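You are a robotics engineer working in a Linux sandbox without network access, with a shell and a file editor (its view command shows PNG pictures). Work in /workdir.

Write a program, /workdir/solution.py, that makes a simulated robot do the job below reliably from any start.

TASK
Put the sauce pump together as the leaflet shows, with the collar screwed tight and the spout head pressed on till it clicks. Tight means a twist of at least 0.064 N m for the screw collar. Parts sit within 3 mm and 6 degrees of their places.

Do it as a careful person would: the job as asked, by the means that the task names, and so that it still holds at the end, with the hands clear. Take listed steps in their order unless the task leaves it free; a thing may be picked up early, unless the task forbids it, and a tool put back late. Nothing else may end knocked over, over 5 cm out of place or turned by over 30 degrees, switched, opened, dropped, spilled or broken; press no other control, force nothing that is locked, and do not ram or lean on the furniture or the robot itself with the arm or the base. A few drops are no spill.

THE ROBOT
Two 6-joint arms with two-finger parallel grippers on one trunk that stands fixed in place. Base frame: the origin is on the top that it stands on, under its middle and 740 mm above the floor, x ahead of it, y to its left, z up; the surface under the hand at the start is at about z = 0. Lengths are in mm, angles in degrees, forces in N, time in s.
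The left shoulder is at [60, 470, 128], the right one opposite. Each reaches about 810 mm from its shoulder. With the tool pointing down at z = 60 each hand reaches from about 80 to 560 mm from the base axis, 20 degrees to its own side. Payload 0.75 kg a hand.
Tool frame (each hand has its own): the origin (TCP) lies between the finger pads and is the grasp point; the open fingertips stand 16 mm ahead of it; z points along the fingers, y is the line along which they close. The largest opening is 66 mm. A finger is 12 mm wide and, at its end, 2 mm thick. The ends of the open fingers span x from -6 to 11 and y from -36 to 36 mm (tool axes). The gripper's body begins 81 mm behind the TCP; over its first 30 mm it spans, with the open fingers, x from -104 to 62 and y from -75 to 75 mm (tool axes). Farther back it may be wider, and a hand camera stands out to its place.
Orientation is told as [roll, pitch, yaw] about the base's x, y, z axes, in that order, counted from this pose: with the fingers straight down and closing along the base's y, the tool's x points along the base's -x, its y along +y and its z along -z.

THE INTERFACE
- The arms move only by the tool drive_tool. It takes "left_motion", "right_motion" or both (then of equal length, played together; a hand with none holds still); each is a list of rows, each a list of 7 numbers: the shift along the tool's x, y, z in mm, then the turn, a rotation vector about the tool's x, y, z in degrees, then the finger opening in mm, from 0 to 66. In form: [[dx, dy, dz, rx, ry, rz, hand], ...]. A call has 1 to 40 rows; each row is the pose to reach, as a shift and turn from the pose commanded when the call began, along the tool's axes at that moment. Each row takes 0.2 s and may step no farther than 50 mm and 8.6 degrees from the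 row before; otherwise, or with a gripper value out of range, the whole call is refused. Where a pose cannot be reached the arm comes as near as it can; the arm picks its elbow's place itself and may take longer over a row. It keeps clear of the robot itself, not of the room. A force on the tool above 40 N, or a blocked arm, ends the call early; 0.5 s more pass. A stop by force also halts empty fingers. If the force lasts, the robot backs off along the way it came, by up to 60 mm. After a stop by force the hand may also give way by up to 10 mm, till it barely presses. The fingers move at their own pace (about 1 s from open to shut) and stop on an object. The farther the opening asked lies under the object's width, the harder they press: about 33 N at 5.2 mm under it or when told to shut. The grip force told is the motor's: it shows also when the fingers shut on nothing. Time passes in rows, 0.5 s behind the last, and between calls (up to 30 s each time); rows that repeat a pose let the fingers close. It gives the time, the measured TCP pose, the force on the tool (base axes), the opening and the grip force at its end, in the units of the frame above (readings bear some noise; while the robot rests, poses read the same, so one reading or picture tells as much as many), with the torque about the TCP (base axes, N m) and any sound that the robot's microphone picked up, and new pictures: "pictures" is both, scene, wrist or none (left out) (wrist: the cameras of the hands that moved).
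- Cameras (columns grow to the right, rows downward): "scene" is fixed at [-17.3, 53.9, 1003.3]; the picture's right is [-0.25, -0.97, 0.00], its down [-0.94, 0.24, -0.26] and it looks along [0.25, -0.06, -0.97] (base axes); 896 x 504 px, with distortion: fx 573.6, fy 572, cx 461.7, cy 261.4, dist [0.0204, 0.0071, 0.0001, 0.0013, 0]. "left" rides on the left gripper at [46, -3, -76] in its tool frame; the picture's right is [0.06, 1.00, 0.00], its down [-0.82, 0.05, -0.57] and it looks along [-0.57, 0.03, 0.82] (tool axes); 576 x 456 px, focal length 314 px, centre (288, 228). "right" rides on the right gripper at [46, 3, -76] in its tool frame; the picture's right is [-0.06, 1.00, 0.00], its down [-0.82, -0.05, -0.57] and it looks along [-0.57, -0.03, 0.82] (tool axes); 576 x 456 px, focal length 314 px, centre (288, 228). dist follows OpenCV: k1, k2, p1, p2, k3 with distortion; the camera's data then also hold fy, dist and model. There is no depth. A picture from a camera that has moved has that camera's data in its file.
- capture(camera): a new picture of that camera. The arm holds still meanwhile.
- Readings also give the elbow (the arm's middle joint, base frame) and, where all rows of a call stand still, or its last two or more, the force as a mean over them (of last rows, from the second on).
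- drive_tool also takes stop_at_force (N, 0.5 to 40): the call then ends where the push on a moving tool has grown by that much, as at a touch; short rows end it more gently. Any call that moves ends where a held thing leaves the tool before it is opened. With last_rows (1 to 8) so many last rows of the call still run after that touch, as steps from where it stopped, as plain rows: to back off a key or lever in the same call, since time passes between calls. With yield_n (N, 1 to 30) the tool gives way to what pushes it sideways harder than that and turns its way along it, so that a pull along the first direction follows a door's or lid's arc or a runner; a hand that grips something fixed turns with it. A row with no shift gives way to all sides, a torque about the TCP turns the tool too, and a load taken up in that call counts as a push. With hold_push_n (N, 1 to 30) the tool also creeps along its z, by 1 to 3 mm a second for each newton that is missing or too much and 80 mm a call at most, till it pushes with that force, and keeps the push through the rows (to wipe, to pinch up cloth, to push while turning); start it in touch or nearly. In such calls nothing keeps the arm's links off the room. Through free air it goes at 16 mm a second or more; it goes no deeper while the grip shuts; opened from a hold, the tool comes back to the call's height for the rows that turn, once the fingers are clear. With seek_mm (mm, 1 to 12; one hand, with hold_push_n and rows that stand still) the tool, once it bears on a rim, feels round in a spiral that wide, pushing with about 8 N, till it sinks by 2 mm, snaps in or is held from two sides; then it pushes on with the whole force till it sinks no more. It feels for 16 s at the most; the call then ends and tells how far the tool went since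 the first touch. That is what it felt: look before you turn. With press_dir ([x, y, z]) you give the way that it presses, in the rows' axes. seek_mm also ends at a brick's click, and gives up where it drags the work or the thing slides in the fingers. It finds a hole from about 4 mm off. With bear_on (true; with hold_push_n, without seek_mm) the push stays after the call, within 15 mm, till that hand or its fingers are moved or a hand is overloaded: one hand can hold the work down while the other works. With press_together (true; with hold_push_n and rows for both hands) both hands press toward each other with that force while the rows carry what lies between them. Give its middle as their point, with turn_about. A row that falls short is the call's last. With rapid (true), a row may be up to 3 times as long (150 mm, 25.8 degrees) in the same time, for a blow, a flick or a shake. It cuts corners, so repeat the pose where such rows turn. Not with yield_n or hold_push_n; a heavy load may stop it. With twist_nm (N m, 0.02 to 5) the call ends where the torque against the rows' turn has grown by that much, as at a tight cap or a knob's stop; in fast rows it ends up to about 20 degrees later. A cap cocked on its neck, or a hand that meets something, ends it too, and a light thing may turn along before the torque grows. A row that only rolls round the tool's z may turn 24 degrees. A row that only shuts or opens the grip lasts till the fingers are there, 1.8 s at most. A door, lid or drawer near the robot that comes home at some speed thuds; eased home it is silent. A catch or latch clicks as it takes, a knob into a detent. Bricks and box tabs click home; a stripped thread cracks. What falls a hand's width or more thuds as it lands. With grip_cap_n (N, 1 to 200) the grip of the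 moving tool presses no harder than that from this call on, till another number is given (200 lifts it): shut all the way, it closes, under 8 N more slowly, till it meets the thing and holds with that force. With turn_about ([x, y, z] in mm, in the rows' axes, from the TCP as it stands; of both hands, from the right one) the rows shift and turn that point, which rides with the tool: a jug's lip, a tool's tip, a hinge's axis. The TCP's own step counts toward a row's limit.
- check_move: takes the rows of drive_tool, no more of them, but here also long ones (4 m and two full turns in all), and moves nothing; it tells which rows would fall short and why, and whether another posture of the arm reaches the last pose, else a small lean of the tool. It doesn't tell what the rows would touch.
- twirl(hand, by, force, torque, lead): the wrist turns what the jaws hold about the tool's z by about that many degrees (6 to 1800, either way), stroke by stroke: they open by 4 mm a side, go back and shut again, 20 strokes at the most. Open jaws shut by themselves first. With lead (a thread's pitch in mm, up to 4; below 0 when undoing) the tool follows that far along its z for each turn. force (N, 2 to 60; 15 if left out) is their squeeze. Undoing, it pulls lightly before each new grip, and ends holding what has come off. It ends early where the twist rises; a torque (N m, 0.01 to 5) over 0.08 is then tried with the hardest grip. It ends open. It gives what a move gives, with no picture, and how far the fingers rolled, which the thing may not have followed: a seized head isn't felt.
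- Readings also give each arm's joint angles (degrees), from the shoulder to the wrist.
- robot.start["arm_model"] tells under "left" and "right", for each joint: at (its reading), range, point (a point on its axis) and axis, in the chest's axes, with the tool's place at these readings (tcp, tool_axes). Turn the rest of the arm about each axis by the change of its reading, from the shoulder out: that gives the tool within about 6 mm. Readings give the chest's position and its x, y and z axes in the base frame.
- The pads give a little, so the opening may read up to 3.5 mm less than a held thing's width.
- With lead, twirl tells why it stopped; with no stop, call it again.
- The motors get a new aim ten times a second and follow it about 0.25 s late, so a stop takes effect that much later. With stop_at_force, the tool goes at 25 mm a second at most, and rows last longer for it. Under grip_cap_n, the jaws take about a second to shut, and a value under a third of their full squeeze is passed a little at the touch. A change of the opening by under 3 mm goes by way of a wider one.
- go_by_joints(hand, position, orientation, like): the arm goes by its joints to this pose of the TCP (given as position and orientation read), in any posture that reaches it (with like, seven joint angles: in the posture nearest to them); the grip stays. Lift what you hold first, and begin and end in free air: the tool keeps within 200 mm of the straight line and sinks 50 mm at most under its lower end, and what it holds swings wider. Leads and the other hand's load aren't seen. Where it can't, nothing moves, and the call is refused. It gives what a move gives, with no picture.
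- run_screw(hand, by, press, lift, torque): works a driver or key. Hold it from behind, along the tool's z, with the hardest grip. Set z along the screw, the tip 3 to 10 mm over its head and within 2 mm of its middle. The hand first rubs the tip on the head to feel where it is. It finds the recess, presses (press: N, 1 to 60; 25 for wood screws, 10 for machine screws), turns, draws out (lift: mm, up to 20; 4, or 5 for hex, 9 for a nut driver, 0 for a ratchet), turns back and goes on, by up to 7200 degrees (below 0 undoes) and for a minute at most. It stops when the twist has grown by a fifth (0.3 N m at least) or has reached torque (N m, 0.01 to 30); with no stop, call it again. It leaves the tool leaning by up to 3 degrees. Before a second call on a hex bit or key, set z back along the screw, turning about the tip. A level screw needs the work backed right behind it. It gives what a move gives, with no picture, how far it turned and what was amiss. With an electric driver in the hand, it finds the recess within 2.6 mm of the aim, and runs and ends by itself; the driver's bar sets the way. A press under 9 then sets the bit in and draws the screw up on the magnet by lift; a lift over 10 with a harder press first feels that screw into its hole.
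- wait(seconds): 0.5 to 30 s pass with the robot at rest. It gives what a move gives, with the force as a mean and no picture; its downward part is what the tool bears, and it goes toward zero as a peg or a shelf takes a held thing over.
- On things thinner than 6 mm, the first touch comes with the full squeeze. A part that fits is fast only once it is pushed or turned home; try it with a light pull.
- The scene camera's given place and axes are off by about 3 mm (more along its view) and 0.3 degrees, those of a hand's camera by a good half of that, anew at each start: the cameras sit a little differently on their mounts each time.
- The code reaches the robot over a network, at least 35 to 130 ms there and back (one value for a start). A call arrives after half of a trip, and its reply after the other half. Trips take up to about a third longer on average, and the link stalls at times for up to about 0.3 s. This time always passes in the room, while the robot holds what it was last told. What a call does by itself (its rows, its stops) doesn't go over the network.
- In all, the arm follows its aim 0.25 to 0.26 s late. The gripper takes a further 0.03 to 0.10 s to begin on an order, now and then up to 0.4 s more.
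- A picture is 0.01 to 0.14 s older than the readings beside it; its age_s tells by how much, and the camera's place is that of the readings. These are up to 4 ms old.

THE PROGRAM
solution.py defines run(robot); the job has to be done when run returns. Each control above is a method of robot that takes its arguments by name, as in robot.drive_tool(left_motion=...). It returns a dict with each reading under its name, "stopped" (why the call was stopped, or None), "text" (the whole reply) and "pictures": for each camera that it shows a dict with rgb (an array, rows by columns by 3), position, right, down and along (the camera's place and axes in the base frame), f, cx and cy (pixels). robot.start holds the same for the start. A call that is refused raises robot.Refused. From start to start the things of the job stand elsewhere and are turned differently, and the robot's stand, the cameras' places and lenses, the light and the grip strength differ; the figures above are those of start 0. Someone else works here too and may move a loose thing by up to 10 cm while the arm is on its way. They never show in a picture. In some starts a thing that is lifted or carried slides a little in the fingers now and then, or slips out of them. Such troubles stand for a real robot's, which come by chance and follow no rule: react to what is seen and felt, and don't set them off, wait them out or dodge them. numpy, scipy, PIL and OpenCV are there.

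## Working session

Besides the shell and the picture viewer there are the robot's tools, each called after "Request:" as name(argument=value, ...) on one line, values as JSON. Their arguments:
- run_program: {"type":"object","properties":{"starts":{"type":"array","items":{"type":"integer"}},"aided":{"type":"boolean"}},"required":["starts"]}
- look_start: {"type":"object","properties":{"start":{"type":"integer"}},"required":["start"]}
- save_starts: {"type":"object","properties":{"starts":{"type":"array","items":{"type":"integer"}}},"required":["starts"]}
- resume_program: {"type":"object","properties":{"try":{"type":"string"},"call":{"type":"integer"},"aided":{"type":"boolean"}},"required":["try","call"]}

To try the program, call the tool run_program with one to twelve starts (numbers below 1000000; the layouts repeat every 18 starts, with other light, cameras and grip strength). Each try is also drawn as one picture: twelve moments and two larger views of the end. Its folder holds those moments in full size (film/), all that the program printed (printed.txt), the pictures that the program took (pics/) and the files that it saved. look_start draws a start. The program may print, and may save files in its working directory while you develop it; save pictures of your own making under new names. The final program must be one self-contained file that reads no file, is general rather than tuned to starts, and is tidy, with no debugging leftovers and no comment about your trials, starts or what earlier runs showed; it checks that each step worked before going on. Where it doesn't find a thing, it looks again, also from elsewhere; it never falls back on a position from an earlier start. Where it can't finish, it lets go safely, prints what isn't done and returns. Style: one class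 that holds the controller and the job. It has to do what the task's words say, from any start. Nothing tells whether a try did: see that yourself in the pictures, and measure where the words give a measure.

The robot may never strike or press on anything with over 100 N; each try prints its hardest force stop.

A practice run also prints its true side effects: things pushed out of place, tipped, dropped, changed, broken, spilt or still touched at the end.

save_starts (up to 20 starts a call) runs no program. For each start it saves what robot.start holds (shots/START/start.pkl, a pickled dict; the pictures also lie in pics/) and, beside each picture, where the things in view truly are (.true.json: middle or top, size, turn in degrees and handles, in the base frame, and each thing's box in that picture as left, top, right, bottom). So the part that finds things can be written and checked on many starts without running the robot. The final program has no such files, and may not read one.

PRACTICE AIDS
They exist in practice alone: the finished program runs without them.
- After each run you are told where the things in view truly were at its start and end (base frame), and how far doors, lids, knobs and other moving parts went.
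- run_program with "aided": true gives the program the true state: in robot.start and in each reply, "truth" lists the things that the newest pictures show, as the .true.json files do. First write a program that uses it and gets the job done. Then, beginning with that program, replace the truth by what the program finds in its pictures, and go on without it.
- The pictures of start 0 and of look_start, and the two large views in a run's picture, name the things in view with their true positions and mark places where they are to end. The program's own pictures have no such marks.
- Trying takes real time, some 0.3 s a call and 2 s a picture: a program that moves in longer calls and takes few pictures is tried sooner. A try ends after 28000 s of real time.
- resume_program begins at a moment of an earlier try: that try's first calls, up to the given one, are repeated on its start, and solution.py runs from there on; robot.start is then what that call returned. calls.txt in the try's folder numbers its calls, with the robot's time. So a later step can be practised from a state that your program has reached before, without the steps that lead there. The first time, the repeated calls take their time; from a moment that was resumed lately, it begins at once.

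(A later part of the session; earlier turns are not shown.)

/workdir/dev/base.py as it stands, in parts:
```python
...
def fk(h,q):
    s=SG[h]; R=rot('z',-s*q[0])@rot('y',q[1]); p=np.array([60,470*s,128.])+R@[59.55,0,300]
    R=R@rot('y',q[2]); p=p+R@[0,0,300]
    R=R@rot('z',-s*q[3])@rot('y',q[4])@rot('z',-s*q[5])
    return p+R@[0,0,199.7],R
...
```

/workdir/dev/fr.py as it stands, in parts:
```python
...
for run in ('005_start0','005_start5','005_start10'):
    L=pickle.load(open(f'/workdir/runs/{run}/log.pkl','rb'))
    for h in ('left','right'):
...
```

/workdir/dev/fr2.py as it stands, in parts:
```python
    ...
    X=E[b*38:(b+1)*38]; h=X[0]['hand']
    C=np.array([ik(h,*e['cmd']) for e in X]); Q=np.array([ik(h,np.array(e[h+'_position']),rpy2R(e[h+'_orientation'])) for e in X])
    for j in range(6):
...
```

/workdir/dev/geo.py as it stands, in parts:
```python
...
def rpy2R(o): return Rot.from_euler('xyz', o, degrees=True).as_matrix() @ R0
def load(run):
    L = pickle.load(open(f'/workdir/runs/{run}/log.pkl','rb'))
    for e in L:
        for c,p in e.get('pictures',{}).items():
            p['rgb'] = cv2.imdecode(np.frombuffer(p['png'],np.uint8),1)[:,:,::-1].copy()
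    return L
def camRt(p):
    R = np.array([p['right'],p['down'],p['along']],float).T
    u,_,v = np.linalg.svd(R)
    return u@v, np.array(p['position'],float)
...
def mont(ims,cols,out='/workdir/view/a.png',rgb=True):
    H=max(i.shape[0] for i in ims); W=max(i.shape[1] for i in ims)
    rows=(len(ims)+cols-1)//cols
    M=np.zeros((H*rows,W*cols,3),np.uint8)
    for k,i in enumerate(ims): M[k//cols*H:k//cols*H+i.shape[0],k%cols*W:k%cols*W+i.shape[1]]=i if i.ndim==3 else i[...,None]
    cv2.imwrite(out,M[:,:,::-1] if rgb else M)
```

View /workdir/view/a.png

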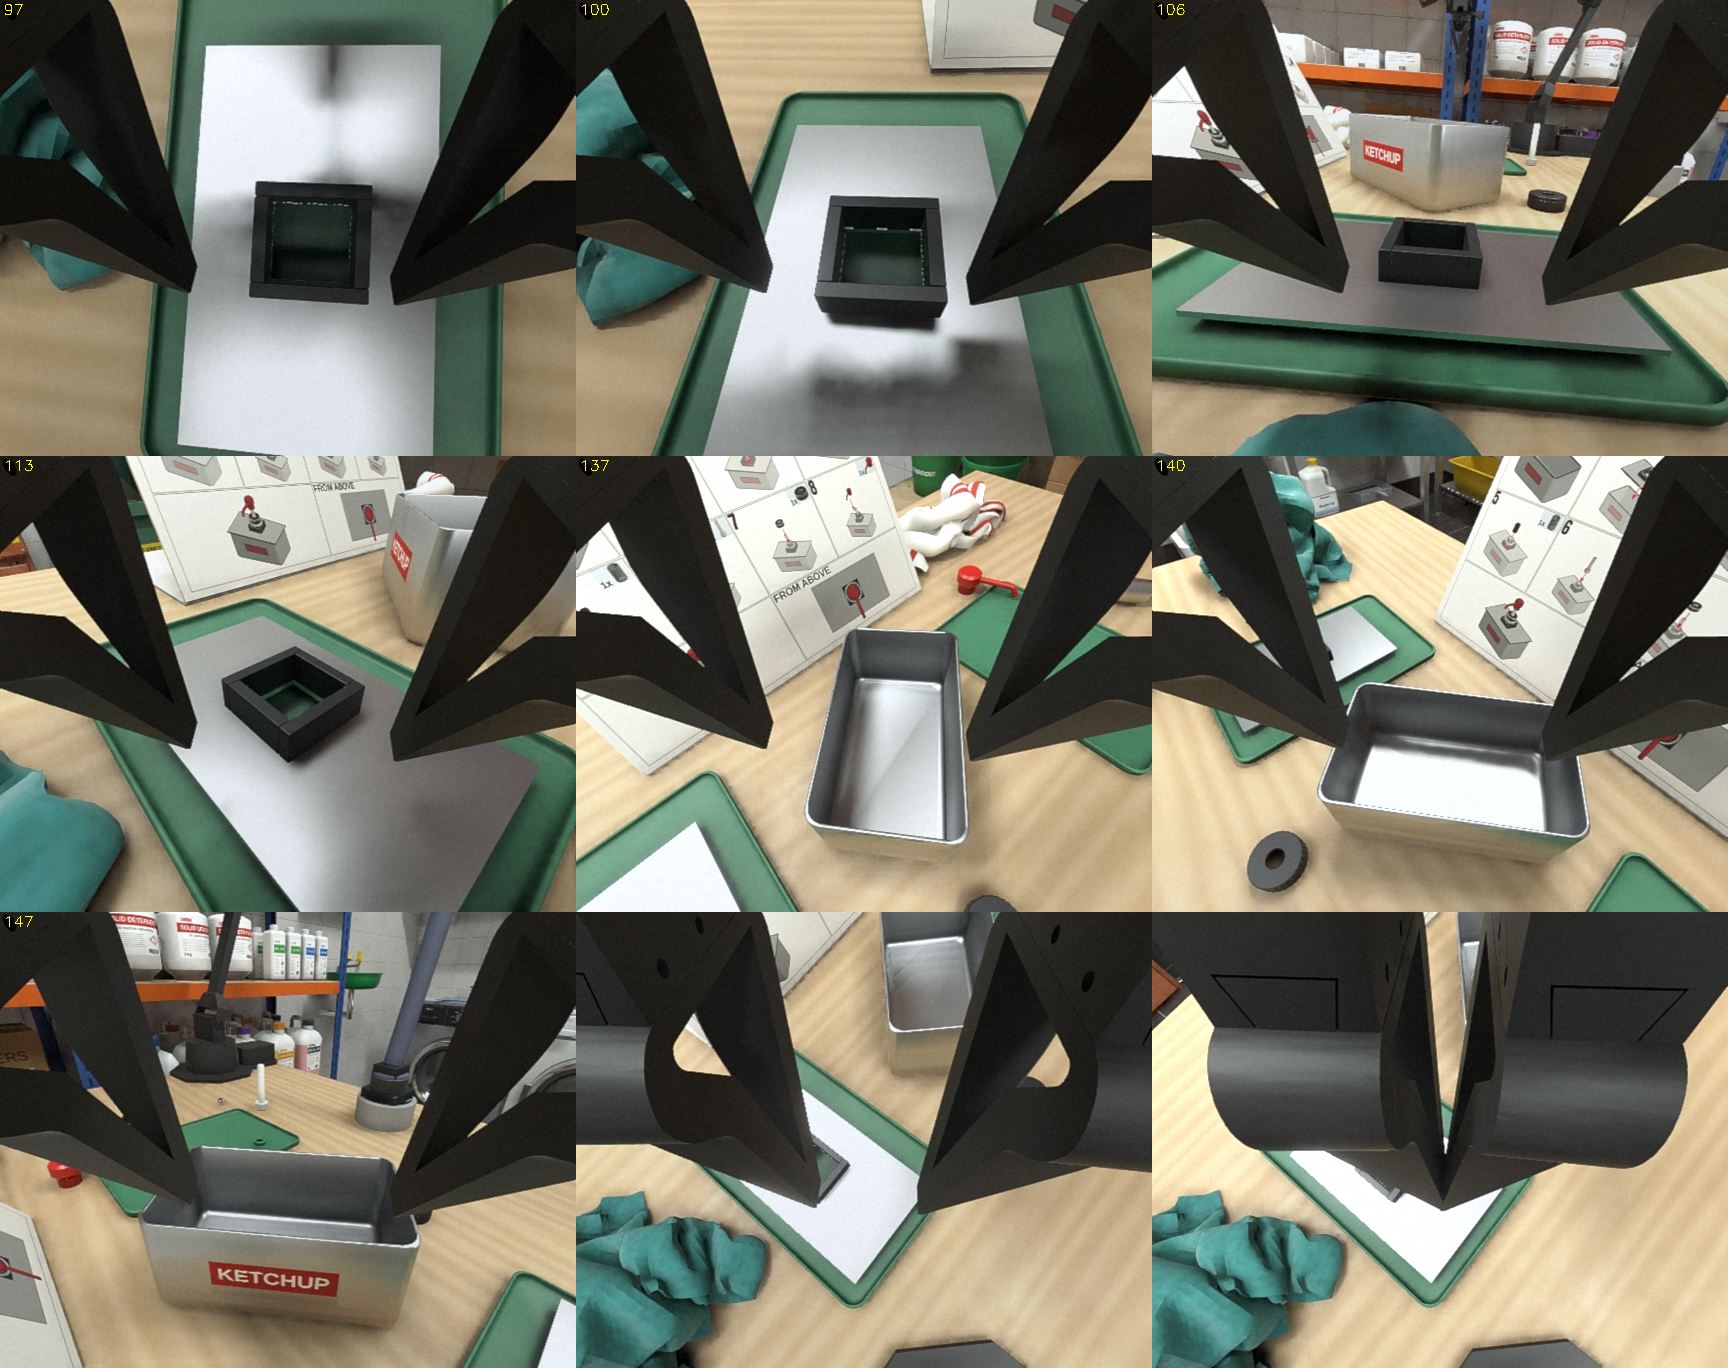

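```bash
cd /workdir/dev; python3 - <<'EOF'
from geo import *
L=load('008_start0')
G=[e['pictures'][e['hand']]['rgb'] for e in L if e.get('tag')=='gap']
ims=[]
for k,(x0,y0) in ((0,(120,130)),(0,(340,130)),(3,(180,130)),(7,(120,130)),(7,(340,130)),(10,(280,130))):
    im=(np.clip(G[k][y0:y0+110,x0:x0+110]/255.,0,1)**.55*255).astype(np.uint8); im=cv2.resize(im,None,fx=4,fy=4,interpolation=cv2.INTER_CUBIC)
    for a in range(0,110,10):
        cv2.putText(im,str(x0+a),(a*4,10),0,.3,(255,255,0)); cv2.putText(im,str(y0+a),(0,a*4+4),0,.3,(255,255,0))
        for b in range(0,110,10): cv2.circle(im,(a*4+2,b*4+2),1,(255,0,255),-1)
    ims.append(im)
mont(ims,3)
for h in ('left','right'):
    A=[]
    for e in L:
        if h in e['pictures']:
            R,t=camRt(e['pictures'][h]); Rt=rpy2R(e[h+'_orientation']); A.append(np.r_[(Rt.T@R).T.ravel(),Rt.T@(t-e[h+'_position'])])
    print(h,np.round(np.mean(A,0),4),np.round(np.std(A,0),4)[[1,9,10,11]])
for s in (1,2,3):
    e=pickle.load(open(f'../shots/{s}/start.pkl','rb')); h='left';R,t=camRt(e['pictures'][h]); Rt=rpy2R(e[h+'_orientation']); print(np.round(np.r_[(Rt.T@R).T.ravel(),Rt.T@(t-e[h+'_position'])],3))
EOF
```

```text
left [ 5.93000e-02  9.98200e-01  3.00000e-04 -8.17300e-01  4.87000e-02
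 -5.74100e-01 -5.73100e-01  3.38000e-02  8.18800e-01  4.60027e+01
 -2.97690e+00 -7.66727e+01] [0.     0.3322 0.4289 0.2435]
right [-6.04000e-02  9.98200e-01 -1.00000e-03 -8.17000e-01 -5.00000e-02
 -5.74500e-01 -5.73500e-01 -3.39000e-02  8.18500e-01  4.64715e+01
  3.19000e+00 -7.62548e+01] [0.     0.4571 0.2354 0.2217]
[ 6.0000e-02  9.9800e-01  0.0000e+00 -8.1700e-01  4.9000e-02 -5.7400e-01
 -5.7300e-01  3.4000e-02  8.1900e-01  4.6475e+01 -3.5660e+00 -7.6665e+01]
[ 6.0000e-02  9.9800e-01 -1.0000e-03 -8.1600e-01  4.9000e-02 -5.7600e-01
 -5.7500e-01  3.6000e-02  8.1800e-01  4.6262e+01 -2.2030e+00 -7.6566e+01]
[ 6.1000e-02  9.9800e-01  2.0000e-03 -8.1600e-01  5.1000e-02 -5.7600e-01
 -5.7500e-01  3.4000e-02  8.1800e-01  4.6883e+01 -3.3050e+00 -7.6659e+01]
```

View /workdir/view/a.png

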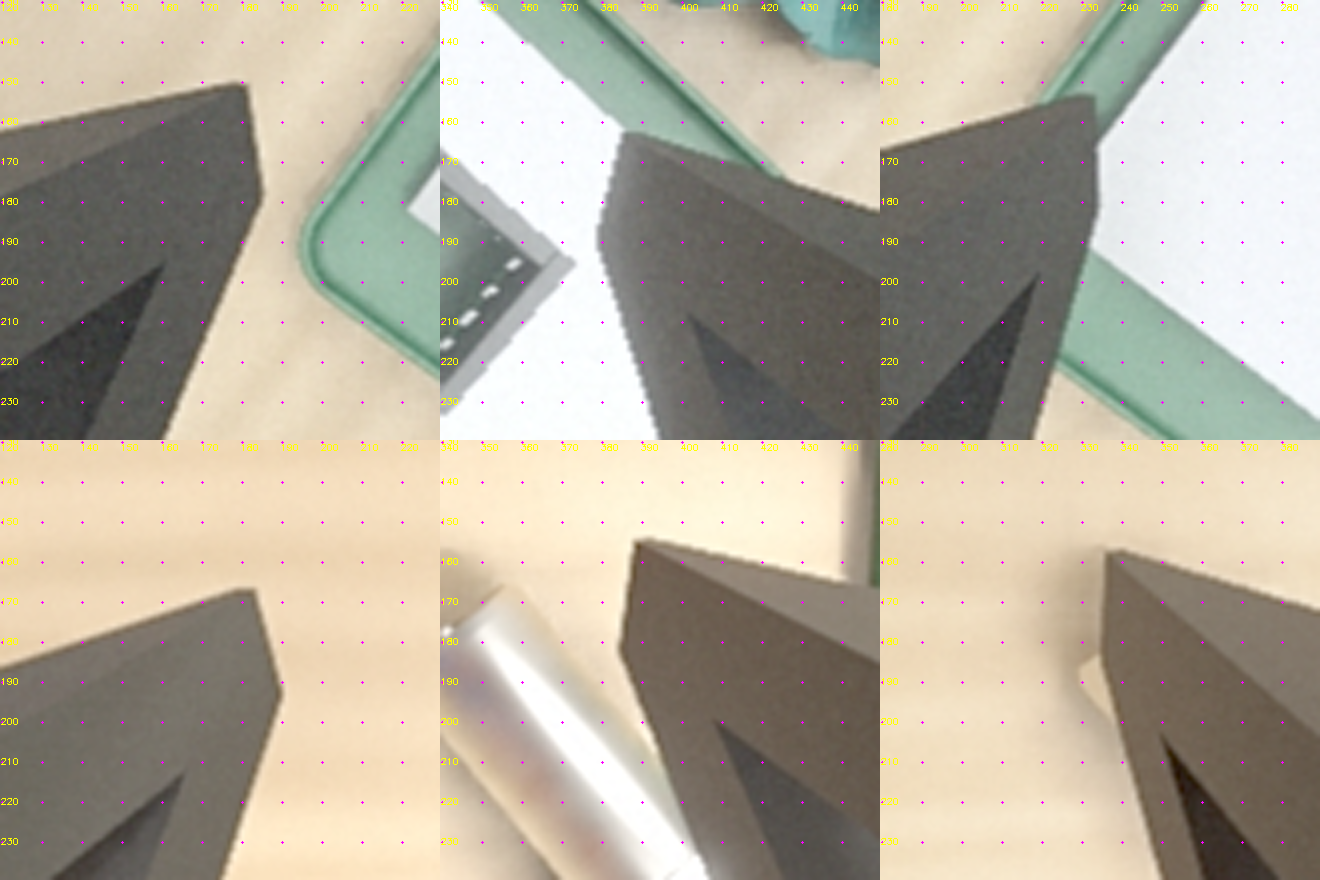

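```bash
cd /workdir/dev; python3 - <<'EOF'
from geo import *
import base
for run in ('008_start0','005_start10'):
  L=load(run)
  for h in ('left','right'):
    A=[];B=[];C=[];D=[];E=[]
    for e in L:
        if h in e['pictures']:
            R,t=camRt(e['pictures'][h]); Rt=rpy2R(e[h+'_orientation']); q=np.array(e[h+'_joint angles'])[[0,1,3,4,5,6]]; p,Rq=base.fk(h,q)
            A.append(Rt.T@(t-e[h+'_position'])); B.append(Rt.T@(t-p)); C.append(p-e[h+'_position']); D.append(Rot.from_matrix(Rt.T@R).as_rotvec(degrees=True)); E.append(Rot.from_matrix(Rq.T@R).as_rotvec(degrees=True))
    print(h,'cam-tcp',np.round(np.std(A,0),2),'cam-fk',np.round(np.std(B,0),2),'fk-tcp',np.round(np.mean(C,0),2),np.round(np.std(C,0),2),'rot',np.round(np.std(D,0),3),np.round(np.std(E,0),3),np.round(np.mean(A,0),2),np.round(np.mean(D,0),2))
L=load('008_start0')
for e in L:
    if e.get('tag')=='gap' and e['hand']=='left': print(e['left_position'],e['left_orientation'],e['left_joint angles'],e['pictures']['left']['position'],e['pictures']['left']['along'])
for h in ('left','right'):
    A=[];D=[]
    for s in range(36):
        e=pickle.load(open(f'../shots/{s}/start.pkl','rb'));R,t=camRt(e['pictures'][h]); Rt=rpy2R(e[h+'_orientation']); A.append(Rt.T@(t-e[h+'_position'])); D.append(Rot.from_matrix(Rt.T@R).as_rotvec(degrees=True))
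    print(np.round(np.mean(A,0),2),np.round(np.std(A,0),2),np.round(np.mean(D,0),2),np.round(np.std(D,0),2))
EOF
```

```text
left cam-tcp [0.33 0.43 0.24] cam-fk [0.29 0.41 0.31] fk-tcp [0.02 0.04 0.01] [0.24 0.17 0.2 ] rot [0.039 0.067 0.045] [0.053 0.068 0.057] [ 46.    -2.98 -76.67] [-28.01 -26.42  83.66]
right cam-tcp [0.46 0.24 0.22] cam-fk [0.54 0.28 0.27] fk-tcp [-0.01 -0.06 -0.04] [0.23 0.21 0.24] rot [0.068 0.054 0.039] [0.085 0.068 0.057] [ 46.47   3.19 -76.25] [-26.88 -28.47  90.26]
left cam-tcp [0.35 0.34 0.15] cam-fk [0.4  0.32 0.25] fk-tcp [-0.09 -0.03  0.03] [0.17 0.17 0.19] rot [0.049 0.099 0.043] [0.055 0.1   0.053] [ 46.77  -2.34 -76.6 ] [-28.2  -26.42  83.61]
right cam-tcp [0.36 0.27 0.22] cam-fk [0.43 0.32 0.27] fk-tcp [-0.05  0.07  0.03] [0.22 0.21 0.22] rot [0.091 0.105 0.042] [0.077 0.11  0.059] [ 46.35   2.46 -76.29] [-26.96 -28.6   90.18]
[238.1, 331.0, 232.5] [2.2, 17.1, -54.9] [42.9, -14.8, 0.0, 106.7, -5.8, 104.3, -13.0] [221.  345.1 319.2] [ 0.23   -0.2142 -0.9494]
[238.0, 331.2, 232.4] [2.2, 17.1, -54.9] [42.9, -14.8, 0.0, 106.8, -5.9, 104.3, -13.0] [220.9 345.3 319.1] [ 0.2296 -0.2134 -0.9497]
[238.0, 331.4, 232.1] [2.2, 17.2, -54.9] [43.0, -14.8, 0.0, 106.8, -5.9, 104.3, -13.0] [220.8 345.4 319. ] [ 0.2293 -0.2126 -0.9499]
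[237.7, 331.3, 232.0] [2.3, 17.2, -54.9] [43.0, -14.8, 0.0, 106.8, -5.9, 104.4, -12.9] [220.6 345.2 319. ] [ 0.2292 -0.2119 -0.95  ]
[237.4, 331.4, 231.9] [2.3, 17.3, -54.8] [43.1, -14.8, 0.0, 106.9, -5.9, 104.4, -12.8] [220.3 345.1 318.9] [ 0.2294 -0.211  -0.9502]
[237.5, 331.6, 231.9] [2.3, 17.3, -54.8] [43.1, -14.8, 0.0, 106.9, -6.0, 104.4, -12.8] [220.3 345.  318.7] [ 0.2298 -0.2096 -0.9504]
[237.4, 331.6, 231.8] [2.3, 17.3, -54.8] [43.1, -14.8, 0.0, 106.9, -6.0, 104.4, -12.8] [220.3 345.  318.7] [ 0.2296 -0.2092 -0.9505]
[ 46.42  -2.86 -76.6 ] [0.42 0.48 0.19] [-28.07 -26.45  83.63] [0.06 0.07 0.07]
[ 46.5    2.82 -76.23] [0.27 0.52 0.17] [-26.87 -28.54  90.22] [0.07 0.06 0.06]
```

```bash
mkdir -p /workdir/src; cd /workdir/src; cat > 10_head.py <<'EOF'
"""Puts the sauce pump together: lid, barrel, ball, spring, plunger, collar, spout head.

The arms' readings are some degrees off, so the program first calibrates both arms against the jar,
the lid and the trays.  Things are found by fitting their outlines to the edges in the pictures.
Poses are 4x4 matrices in the base frame, lengths are in mm and angles in degrees.
"""
from types import SimpleNamespace as Record

import cv2
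import numpy as np
from scipy.spatial.transform import Rotation

# ---------------------------------------------------------------- poses

X, Y, Z = np.eye(3)
DOWN = np.diag([-1.0, 1.0, -1.0])


def rot(vector):
    return cv2.Rodrigues(np.radians(np.asarray(vector, float)))[0]


def rotvec(matrix):
    return Rotation.from_matrix(matrix[:3, :3]).as_rotvec(degrees=True)


def frame(place=(0, 0, 0), axes=np.eye(3)):
    pose = np.eye(4)
    pose[:3, :3], pose[:3, 3] = axes, place
    return pose


def upright(place, yaw=0.0):
    return frame(place, rot(Z * yaw))


def inverse(pose):
    return frame(-pose[:3, :3].T @ pose[:3, 3], pose[:3, :3].T)


def carry(pose, points):
    return np.asarray(points, float) @ pose[:3, :3].T + pose[:3, 3]


def shifted(pose, by):
    return frame(pose[:3, 3] + by, pose[:3, :3])


def nudged(pose, step):
    """The pose turned about its own origin by step[:3] and shifted by step[3:], in base axes."""
    return frame(pose[:3, 3] + step[3:], rot(step[:3]) @ pose[:3, :3])


def step_between(first, second):
    return np.r_[rotvec(second[:3, :3] @ first[:3, :3].T), second[:3, 3] - first[:3, 3]]


def heading(vector):
    return np.degrees(np.arctan2(vector[1], vector[0]))


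def yaw_of(pose):
    return heading(pose[:3, 0])


def tilt_of(pose):
    return np.degrees(np.arccos(np.clip(pose[2, 2], -1, 1)))


def wrap(angle, period=360.0):
    return (angle + period / 2) % period - period / 2


def length(vector):
    return np.linalg.norm(vector, axis=-1)


def unit(vector):
    return vector / (length(vector)[..., None] + 1e-12)


def pointing(yaw, pitch=0.0):
    """Tool axes with the camera looking toward yaw; a positive pitch makes it look more steeply down."""
    return rot(Z * yaw) @ rot(Y * pitch) @ DOWN


EOF
cat > 20_arm.py <<'EOF'
# ---------------------------------------------------------------- the arms

SIDE = {"left": 1, "right": -1}
SHOULDER = {"left": np.array([60.0, 470.0, 128.0]), "right": np.array([60.0, -470.0, 128.0])}
UPPER_ARM, FOREARM, HAND = np.array([59.55, 0.0, 300.0]), 300.0, 199.7
MOUNT = {"left": frame([46.4, -2.9, -76.6], rot([-28.07, -26.45, 83.63])),
         "right": frame([46.5, 2.9, -76.2], rot([-26.87, -28.54, 90.22]))}
# An arm's errors: six joint zeros, three sags, the foot's tilt and shift, the camera's turn and shift.
ERROR_SPREAD = np.array([1, 1, 1, 2.5, 2.5, 2.5, .3, .3, .3, .4, .4, 4, 4, 5, .25, .25, .25, 1.5, 1.5, 1.5])
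MOUNT_ERRORS = slice(14, 20)


def chain(hand, joints):
    """The tool's pose at these joint angles, and each joint's axis and a point on it."""
    spin = -SIDE[hand] * Z
    links = ((spin, SHOULDER[hand]), (Y, 0 * Z), (Y, UPPER_ARM), (spin, FOREARM * Z), (Y, 0 * Z), (spin, 0 * Z))
    axes, place, lines, points = np.eye(3), np.zeros(3), [], []
    for angle, (axis, link) in zip(joints, links):
        place = place + axes @ link
        lines.append(axes @ axis)
        points.append(place)
        axes = axes @ rot(axis * angle)
    return frame(place + HAND * axes[:, 2], axes), np.array(lines), np.array(points)


def joints_for(hand, pose):
    """Joint angles that give this pose with the elbow up, or None if it is out of reach."""
    wrist = pose[:3, 3] - HAND * pose[:3, 2] - SHOULDER[hand]
    upper, crank = length(UPPER_ARM), np.arctan2(UPPER_ARM[0], UPPER_ARM[2])
    cosine = (wrist @ wrist - upper ** 2 - FOREARM ** 2) / (2 * upper * FOREARM)
    if abs(cosine) > 1:
        return None
    bend = np.arccos(cosine)
    lean = np.arctan2(length(wrist[:2]), wrist[2]) - np.arctan2(FOREARM * np.sin(bend), upper + FOREARM * cosine)
    swing, shoulder, elbow = heading(wrist), np.degrees(lean - crank), np.degrees(bend + crank)
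    rest = (rot(Z * swing) @ rot(Y * (shoulder + elbow))).T @ pose[:3, :3]
    roll = wrap(heading(rest[:, 2]), 180)
    rest = rot(-Z * roll) @ rest
    pitch = np.degrees(np.arctan2(rest[0, 2], rest[2, 2]))
    side = -SIDE[hand]
    return np.array([side * swing, shoulder, elbow, side * roll, pitch, side * yaw_of(rot(-Y * pitch) @ rest)])


def joint_twists(lines, points, about):
    """Turn and shift of a point on the hand for one degree of each joint, as columns."""
    return np.hstack([lines, np.radians(np.cross(lines, about - points))]).T


def gravity_torques(pose, lines, points):
    masses = ((1, .8, (points[1] + points[2]) / 2), (2, .8, .4 * points[2] + .6 * points[4]),
              (4, .9, carry(pose, [-15, 0, -130])))
    return np.array([sum(mass * 9.81e-3 * np.cross(Z, place - points[j]) @ lines[j]
                         for link, mass, place in masses if link >= j) for j in (1, 2, 4)])


def arm_error(hand, joints, errors):
    """The motion that takes the tool's pose as read to its true pose, and the twists of the arm's errors."""
    read, lines, points = chain(hand, joints)
    torques = gravity_torques(read, lines, points) - [5.0, 2.5, 0.0]
    bent = joints + errors[:6]
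    bent[[1, 2, 4]] += errors[6:9] * torques
    true, lines, points = chain(hand, bent)
    foot = frame(SHOULDER[hand] + errors[11:14], rot([*errors[9:11], 0])) @ frame(-SHOULDER[hand])
    twists = joint_twists(lines, points, np.zeros(3))
    tilts = joint_twists(np.eye(3)[:2], SHOULDER[hand], np.zeros(3))
    return foot @ true @ inverse(read), np.hstack([twists, twists[:, [1, 2, 4]] * torques, tilts, np.eye(6)[:, 3:]])


def body_twists(pose):
    """Twists about the base's origin for the steps of nudged()."""
    return np.hstack([joint_twists(np.eye(3), pose[:3, 3], np.zeros(3)), np.eye(6)[:, 3:]])


EOF
cat > ../dev/lib.py <<'EOF'
import glob, os, pickle, json, sys, time
for _f in sorted(glob.glob('/workdir/src/[1-4]*.py')):
    exec(compile(open(_f).read(), _f, 'exec'))
np.set_printoptions(precision=2, suppress=True, linewidth=200)
def load(run):
    L = pickle.load(open(glob.glob(f'/workdir/runs/{run}/log.pkl')[0],'rb'))
    for e in L:
        for c,p in e.get('pictures',{}).items():
            p['rgb'] = cv2.imdecode(np.frombuffer(p['png'],np.uint8),1)[:,:,::-1].copy()
    return L
def mont(ims,cols,out='/workdir/view/a.png'):
    H=max(i.shape[0] for i in ims); W=max(i.shape[1] for i in ims)
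    rows=(len(ims)+cols-1)//cols
    M=np.zeros((H*rows,W*cols,3),np.uint8)
    for k,i in enumerate(ims): M[k//cols*H:k//cols*H+i.shape[0],k%cols*W:k%cols*W+i.shape[1]]=i if i.ndim==3 else i[...,None]
    cv2.imwrite(out,M[:,:,::-1])
def dots(im,uv,col=(255,0,255),sc=1,org=(0,0),r=8):
    for u,v in uv:
        if abs(u)<3000 and abs(v)<3000: cv2.circle(im,(int(round(((u-org[0]+.5)*sc-.5)*8)),int(round(((v-org[1]+.5)*sc-.5)*8))),r,col,-1,cv2.LINE_AA,3)
    return im
def label(im,s):
    im=np.ascontiguousarray(im); cv2.putText(im,str(s),(3,13),0,.45,(0,0,0),3); cv2.putText(im,str(s),(3,13),0,.45,(255,255,0),1); return im
EOF
cd ../dev; cat > fing.py <<'EOF'
from lib import *
from scipy.optimize import least_squares
# finger vertices from the gap series, picked from the dark silhouette
L=load('008_start0')
def back(h,uv,y):
    d=MOUNT[h][:3,:3]@np.r_[(np.array(uv)-[287.5,227.5])/314.3,1]; o=MOUNT[h][:3,3]
    return o+d*(y-o[1])/d[1]
for h,pts in (('left',[((181,150.5),-33),((185.5,178),-33),((385,162),33),((378.5,188),33)]),('right',[((183,167),-33),((189.5,193),-33),((388,154.5),33),((384,182),33)])):
    for uv,y in pts: print(h,back(h,uv,y))
S=[pickle.load(open(f'../shots/{s}/start.pkl','rb')) for s in range(36)]
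ims=[]
for h in ('left','right'):
    g=np.array([e['pictures'][h]['rgb'].max(2)<75 for e in S]).mean(0); ims.append((g*255).astype(np.uint8))
G=[e for e in L if e.get('tag')=='gap']
for k in (2,4,5,9): ims.append((np.clip(G[k]['pictures'][G[k]['hand']]['rgb']/255.,0,1)**.6*255).astype(np.uint8))
ims=[np.dstack([i]*3) if i.ndim==2 else i for i in ims]
for im in ims:
    for a in range(0,576,50):
        cv2.putText(im,str(a),(a,10),0,.35,(255,255,0)); cv2.putText(im,str(a),(0,a+4),0,.35,(255,255,0))
        for b in range(0,456,50): cv2.circle(im,(a,b),1,(255,0,255),-1)
mont(ims,3)
EOF
python3 fing.py
```

```text
left [  8.86 -33.    14.75]
left [ -0.63 -33.    15.37]
left [ 4.96 33.   24.31]
left [-4.99 33.   24.21]
right [  6.59 -33.    17.19]
right [ -2.61 -33.    16.73]
right [ 5.46 33.   20.57]
right [-4.66 33.   21.04]
```

View /workdir/view/a.png

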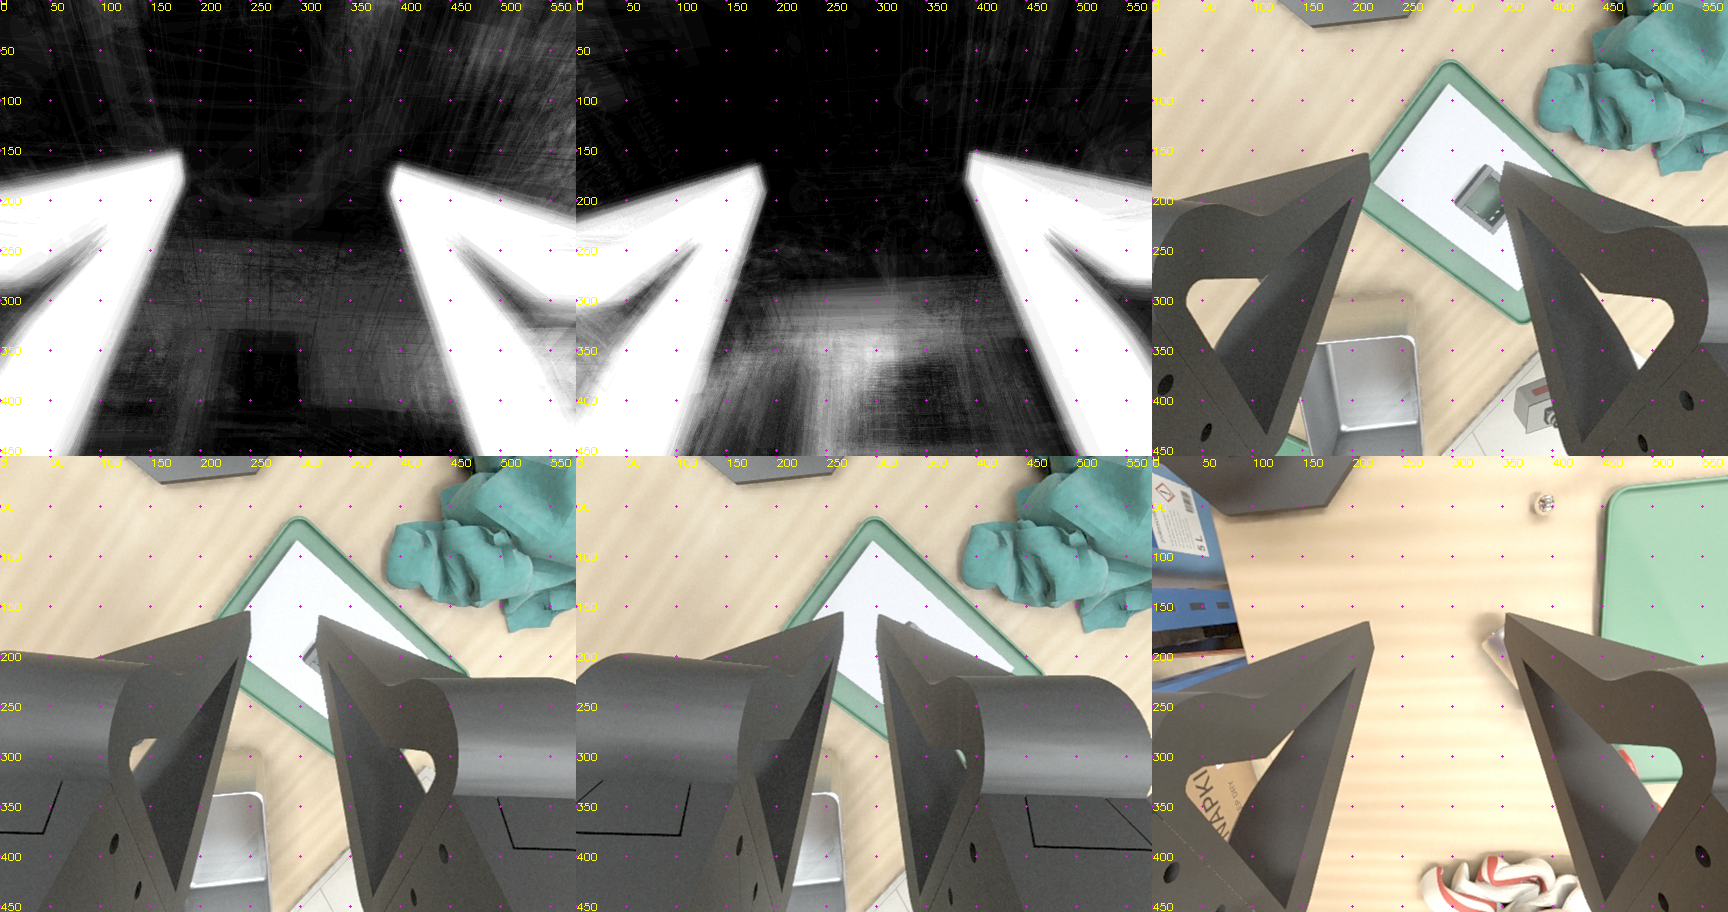

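```bash
cd /workdir; ls; ls dev src runs; cat src/10_head.py; cat src/20_arm.py; cat dev/lib.py
```

```text
dev
pics
runs
shots
solution.py
src
start0
view
dev:
a1.py
a2.py
base.py
e1.py
e2.py
e3.py
e4.py
fing.py
fit0.pkl
fit0.py
fr.py
fr2.py
geo.py
kin.py
lib.py
mont.py

runs:
002_start14
003_start0
005_start0
005_start10
005_start5
006_start0
007_start0
008_start0

src:
10_head.py
20_arm.py
"""Puts the sauce pump together: lid, barrel, ball, spring, plunger, collar, spout head.

The arms' readings are some degrees off, so the program first calibrates both arms against the jar,
the lid and the trays.  Things are found by fitting their outlines to the edges in the pictures.
Poses are 4x4 matrices in the base frame, lengths are in mm and angles in degrees.
"""
from types import SimpleNamespace as Record

import cv2
import numpy as np
from scipy.spatial.transform import Rotation

# ---------------------------------------------------------------- poses

X, Y, Z = np.eye(3)
DOWN = np.diag([-1.0, 1.0, -1.0])


def rot(vector):
    return cv2.Rodrigues(np.radians(np.asarray(vector, float)))[0]


def rotvec(matrix):
    return Rotation.from_matrix(matrix[:3, :3]).as_rotvec(degrees=True)


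def frame(place=(0, 0, 0), axes=np.eye(3)):
    pose = np.eye(4)
    pose[:3, :3], pose[:3, 3] = axes, place
    return pose


def upright(place, yaw=0.0):
    return frame(place, rot(Z * yaw))


def inverse(pose):
    return frame(-pose[:3, :3].T @ pose[:3, 3], pose[:3, :3].T)


def carry(pose, points):
    return np.asarray(points, float) @ pose[:3, :3].T + pose[:3, 3]


def shifted(pose, by):
    return frame(pose[:3, 3] + by, pose[:3, :3])


def nudged(pose, step):
    """The pose turned about its own origin by step[:3] and shifted by step[3:], in base axes."""
    return frame(pose[:3, 3] + step[3:], rot(step[:3]) @ pose[:3, :3])


def step_between(first, second):
    return np.r_[rotvec(second[:3, :3] @ first[:3, :3].T), second[:3, 3] - first[:3, 3]]


def heading(vector):
    return np.degrees(np.arctan2(vector[1], vector[0]))


def yaw_of(pose):
    return heading(pose[:3, 0])


def tilt_of(pose):
    return np.degrees(np.arccos(np.clip(pose[2, 2], -1, 1)))


def wrap(angle, period=360.0):
    return (angle + period / 2) % period - period / 2


def length(vector):
    return np.linalg.norm(vector, axis=-1)


def unit(vector):
    return vector / (length(vector)[..., None] + 1e-12)


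def pointing(yaw, pitch=0.0):
    """Tool axes with the camera looking toward yaw; a positive pitch makes it look more steeply down."""
    return rot(Z * yaw) @ rot(Y * pitch) @ DOWN


# ---------------------------------------------------------------- the arms

SIDE = {"left": 1, "right": -1}
SHOULDER = {"left": np.array([60.0, 470.0, 128.0]), "right": np.array([60.0, -470.0, 128.0])}
UPPER_ARM, FOREARM, HAND = np.array([59.55, 0.0, 300.0]), 300.0, 199.7
MOUNT = {"left": frame([46.4, -2.9, -76.6], rot([-28.07, -26.45, 83.63])),
         "right": frame([46.5, 2.9, -76.2], rot([-26.87, -28.54, 90.22]))}
# An arm's errors: six joint zeros, three sags, the foot's tilt and shift, the camera's turn and shift.
ERROR_SPREAD = np.array([1, 1, 1, 2.5, 2.5, 2.5, .3, .3, .3, .4, .4, 4, 4, 5, .25, .25, .25, 1.5, 1.5, 1.5])
MOUNT_ERRORS = slice(14, 20)


def chain(hand, joints):
    """The tool's pose at these joint angles, and each joint's axis and a point on it."""
    spin = -SIDE[hand] * Z
    links = ((spin, SHOULDER[hand]), (Y, 0 * Z), (Y, UPPER_ARM), (spin, FOREARM * Z), (Y, 0 * Z), (spin, 0 * Z))
    axes, place, lines, points = np.eye(3), np.zeros(3), [], []
    for angle, (axis, link) in zip(joints, links):
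        place = place + axes @ link
        lines.append(axes @ axis)
        points.append(place)
        axes = axes @ rot(axis * angle)
    return frame(place + HAND * axes[:, 2], axes), np.array(lines), np.array(points)


def joints_for(hand, pose):
    """Joint angles that give this pose with the elbow up, or None if it is out of reach."""
    wrist = pose[:3, 3] - HAND * pose[:3, 2] - SHOULDER[hand]
    upper, crank = length(UPPER_ARM), np.arctan2(UPPER_ARM[0], UPPER_ARM[2])
    cosine = (wrist @ wrist - upper ** 2 - FOREARM ** 2) / (2 * upper * FOREARM)
    if abs(cosine) > 1:
        return None
    bend = np.arccos(cosine)
    lean = np.arctan2(length(wrist[:2]), wrist[2]) - np.arctan2(FOREARM * np.sin(bend), upper + FOREARM * cosine)
    swing, shoulder, elbow = heading(wrist), np.degrees(lean - crank), np.degrees(bend + crank)
    rest = (rot(Z * swing) @ rot(Y * (shoulder + elbow))).T @ pose[:3, :3]
    roll = wrap(heading(rest[:, 2]), 180)
    rest = rot(-Z * roll) @ rest
    pitch = np.degrees(np.arctan2(rest[0, 2], rest[2, 2]))
    side = -SIDE[hand]
    return np.array([side * swing, shoulder, elbow, side * roll, pitch, side * yaw_of(rot(-Y * pitch) @ rest)])


def joint_twists(lines, points, about):
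    """Turn and shift of a point on the hand for one degree of each joint, as columns."""
    return np.hstack([lines, np.radians(np.cross(lines, about - points))]).T


def gravity_torques(pose, lines, points):
    masses = ((1, .8, (points[1] + points[2]) / 2), (2, .8, .4 * points[2] + .6 * points[4]),
              (4, .9, carry(pose, [-15, 0, -130])))
    return np.array([sum(mass * 9.81e-3 * np.cross(Z, place - points[j]) @ lines[j]
                         for link, mass, place in masses if link >= j) for j in (1, 2, 4)])


def arm_error(hand, joints, errors):
    """The motion that takes the tool's pose as read to its true pose, and the twists of the arm's errors."""
    read, lines, points = chain(hand, joints)
    torques = gravity_torques(read, lines, points) - [5.0, 2.5, 0.0]
    bent = joints + errors[:6]
    bent[[1, 2, 4]] += errors[6:9] * torques
    true, lines, points = chain(hand, bent)
    foot = frame(SHOULDER[hand] + errors[11:14], rot([*errors[9:11], 0])) @ frame(-SHOULDER[hand])
    twists = joint_twists(lines, points, np.zeros(3))
    tilts = joint_twists(np.eye(3)[:2], SHOULDER[hand], np.zeros(3))
    return foot @ true @ inverse(read), np.hstack([twists, twists[:, [1, 2, 4]] * torques, tilts, np.eye(6)[:, 3:]])


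def body_twists(pose):
    """Twists about the base's origin for the steps of nudged()."""
    return np.hstack([joint_twists(np.eye(3), pose[:3, 3], np.zeros(3)), np.eye(6)[:, 3:]])


import glob, os, pickle, json, sys, time
for _f in sorted(glob.glob('/workdir/src/[1-4]*.py')):
    exec(compile(open(_f).read(), _f, 'exec'))
np.set_printoptions(precision=2, suppress=True, linewidth=200)
def load(run):
    L = pickle.load(open(glob.glob(f'/workdir/runs/{run}/log.pkl')[0],'rb'))
    for e in L:
        for c,p in e.get('pictures',{}).items():
            p['rgb'] = cv2.imdecode(np.frombuffer(p['png'],np.uint8),1)[:,:,::-1].copy()
    return L
def mont(ims,cols,out='/workdir/view/a.png'):
    H=max(i.shape[0] for i in ims); W=max(i.shape[1] for i in ims)
    rows=(len(ims)+cols-1)//cols
    M=np.zeros((H*rows,W*cols,3),np.uint8)
    for k,i in enumerate(ims): M[k//cols*H:k//cols*H+i.shape[0],k%cols*W:k%cols*W+i.shape[1]]=i if i.ndim==3 else i[...,None]
    cv2.imwrite(out,M[:,:,::-1])
def dots(im,uv,col=(255,0,255),sc=1,org=(0,0),r=8):
    for u,v in uv:
        if abs(u)<3000 and abs(v)<3000: cv2.circle(im,(int(round(((u-org[0]+.5)*sc-.5)*8)),int(round(((v-org[1]+.5)*sc-.5)*8))),r,col,-1,cv2.LINE_AA,3)
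    return im
def label(im,s):
    im=np.ascontiguousarray(im); cv2.putText(im,str(s),(3,13),0,.45,(0,0,0),3); cv2.putText(im,str(s),(3,13),0,.45,(255,255,0),1); return im
```

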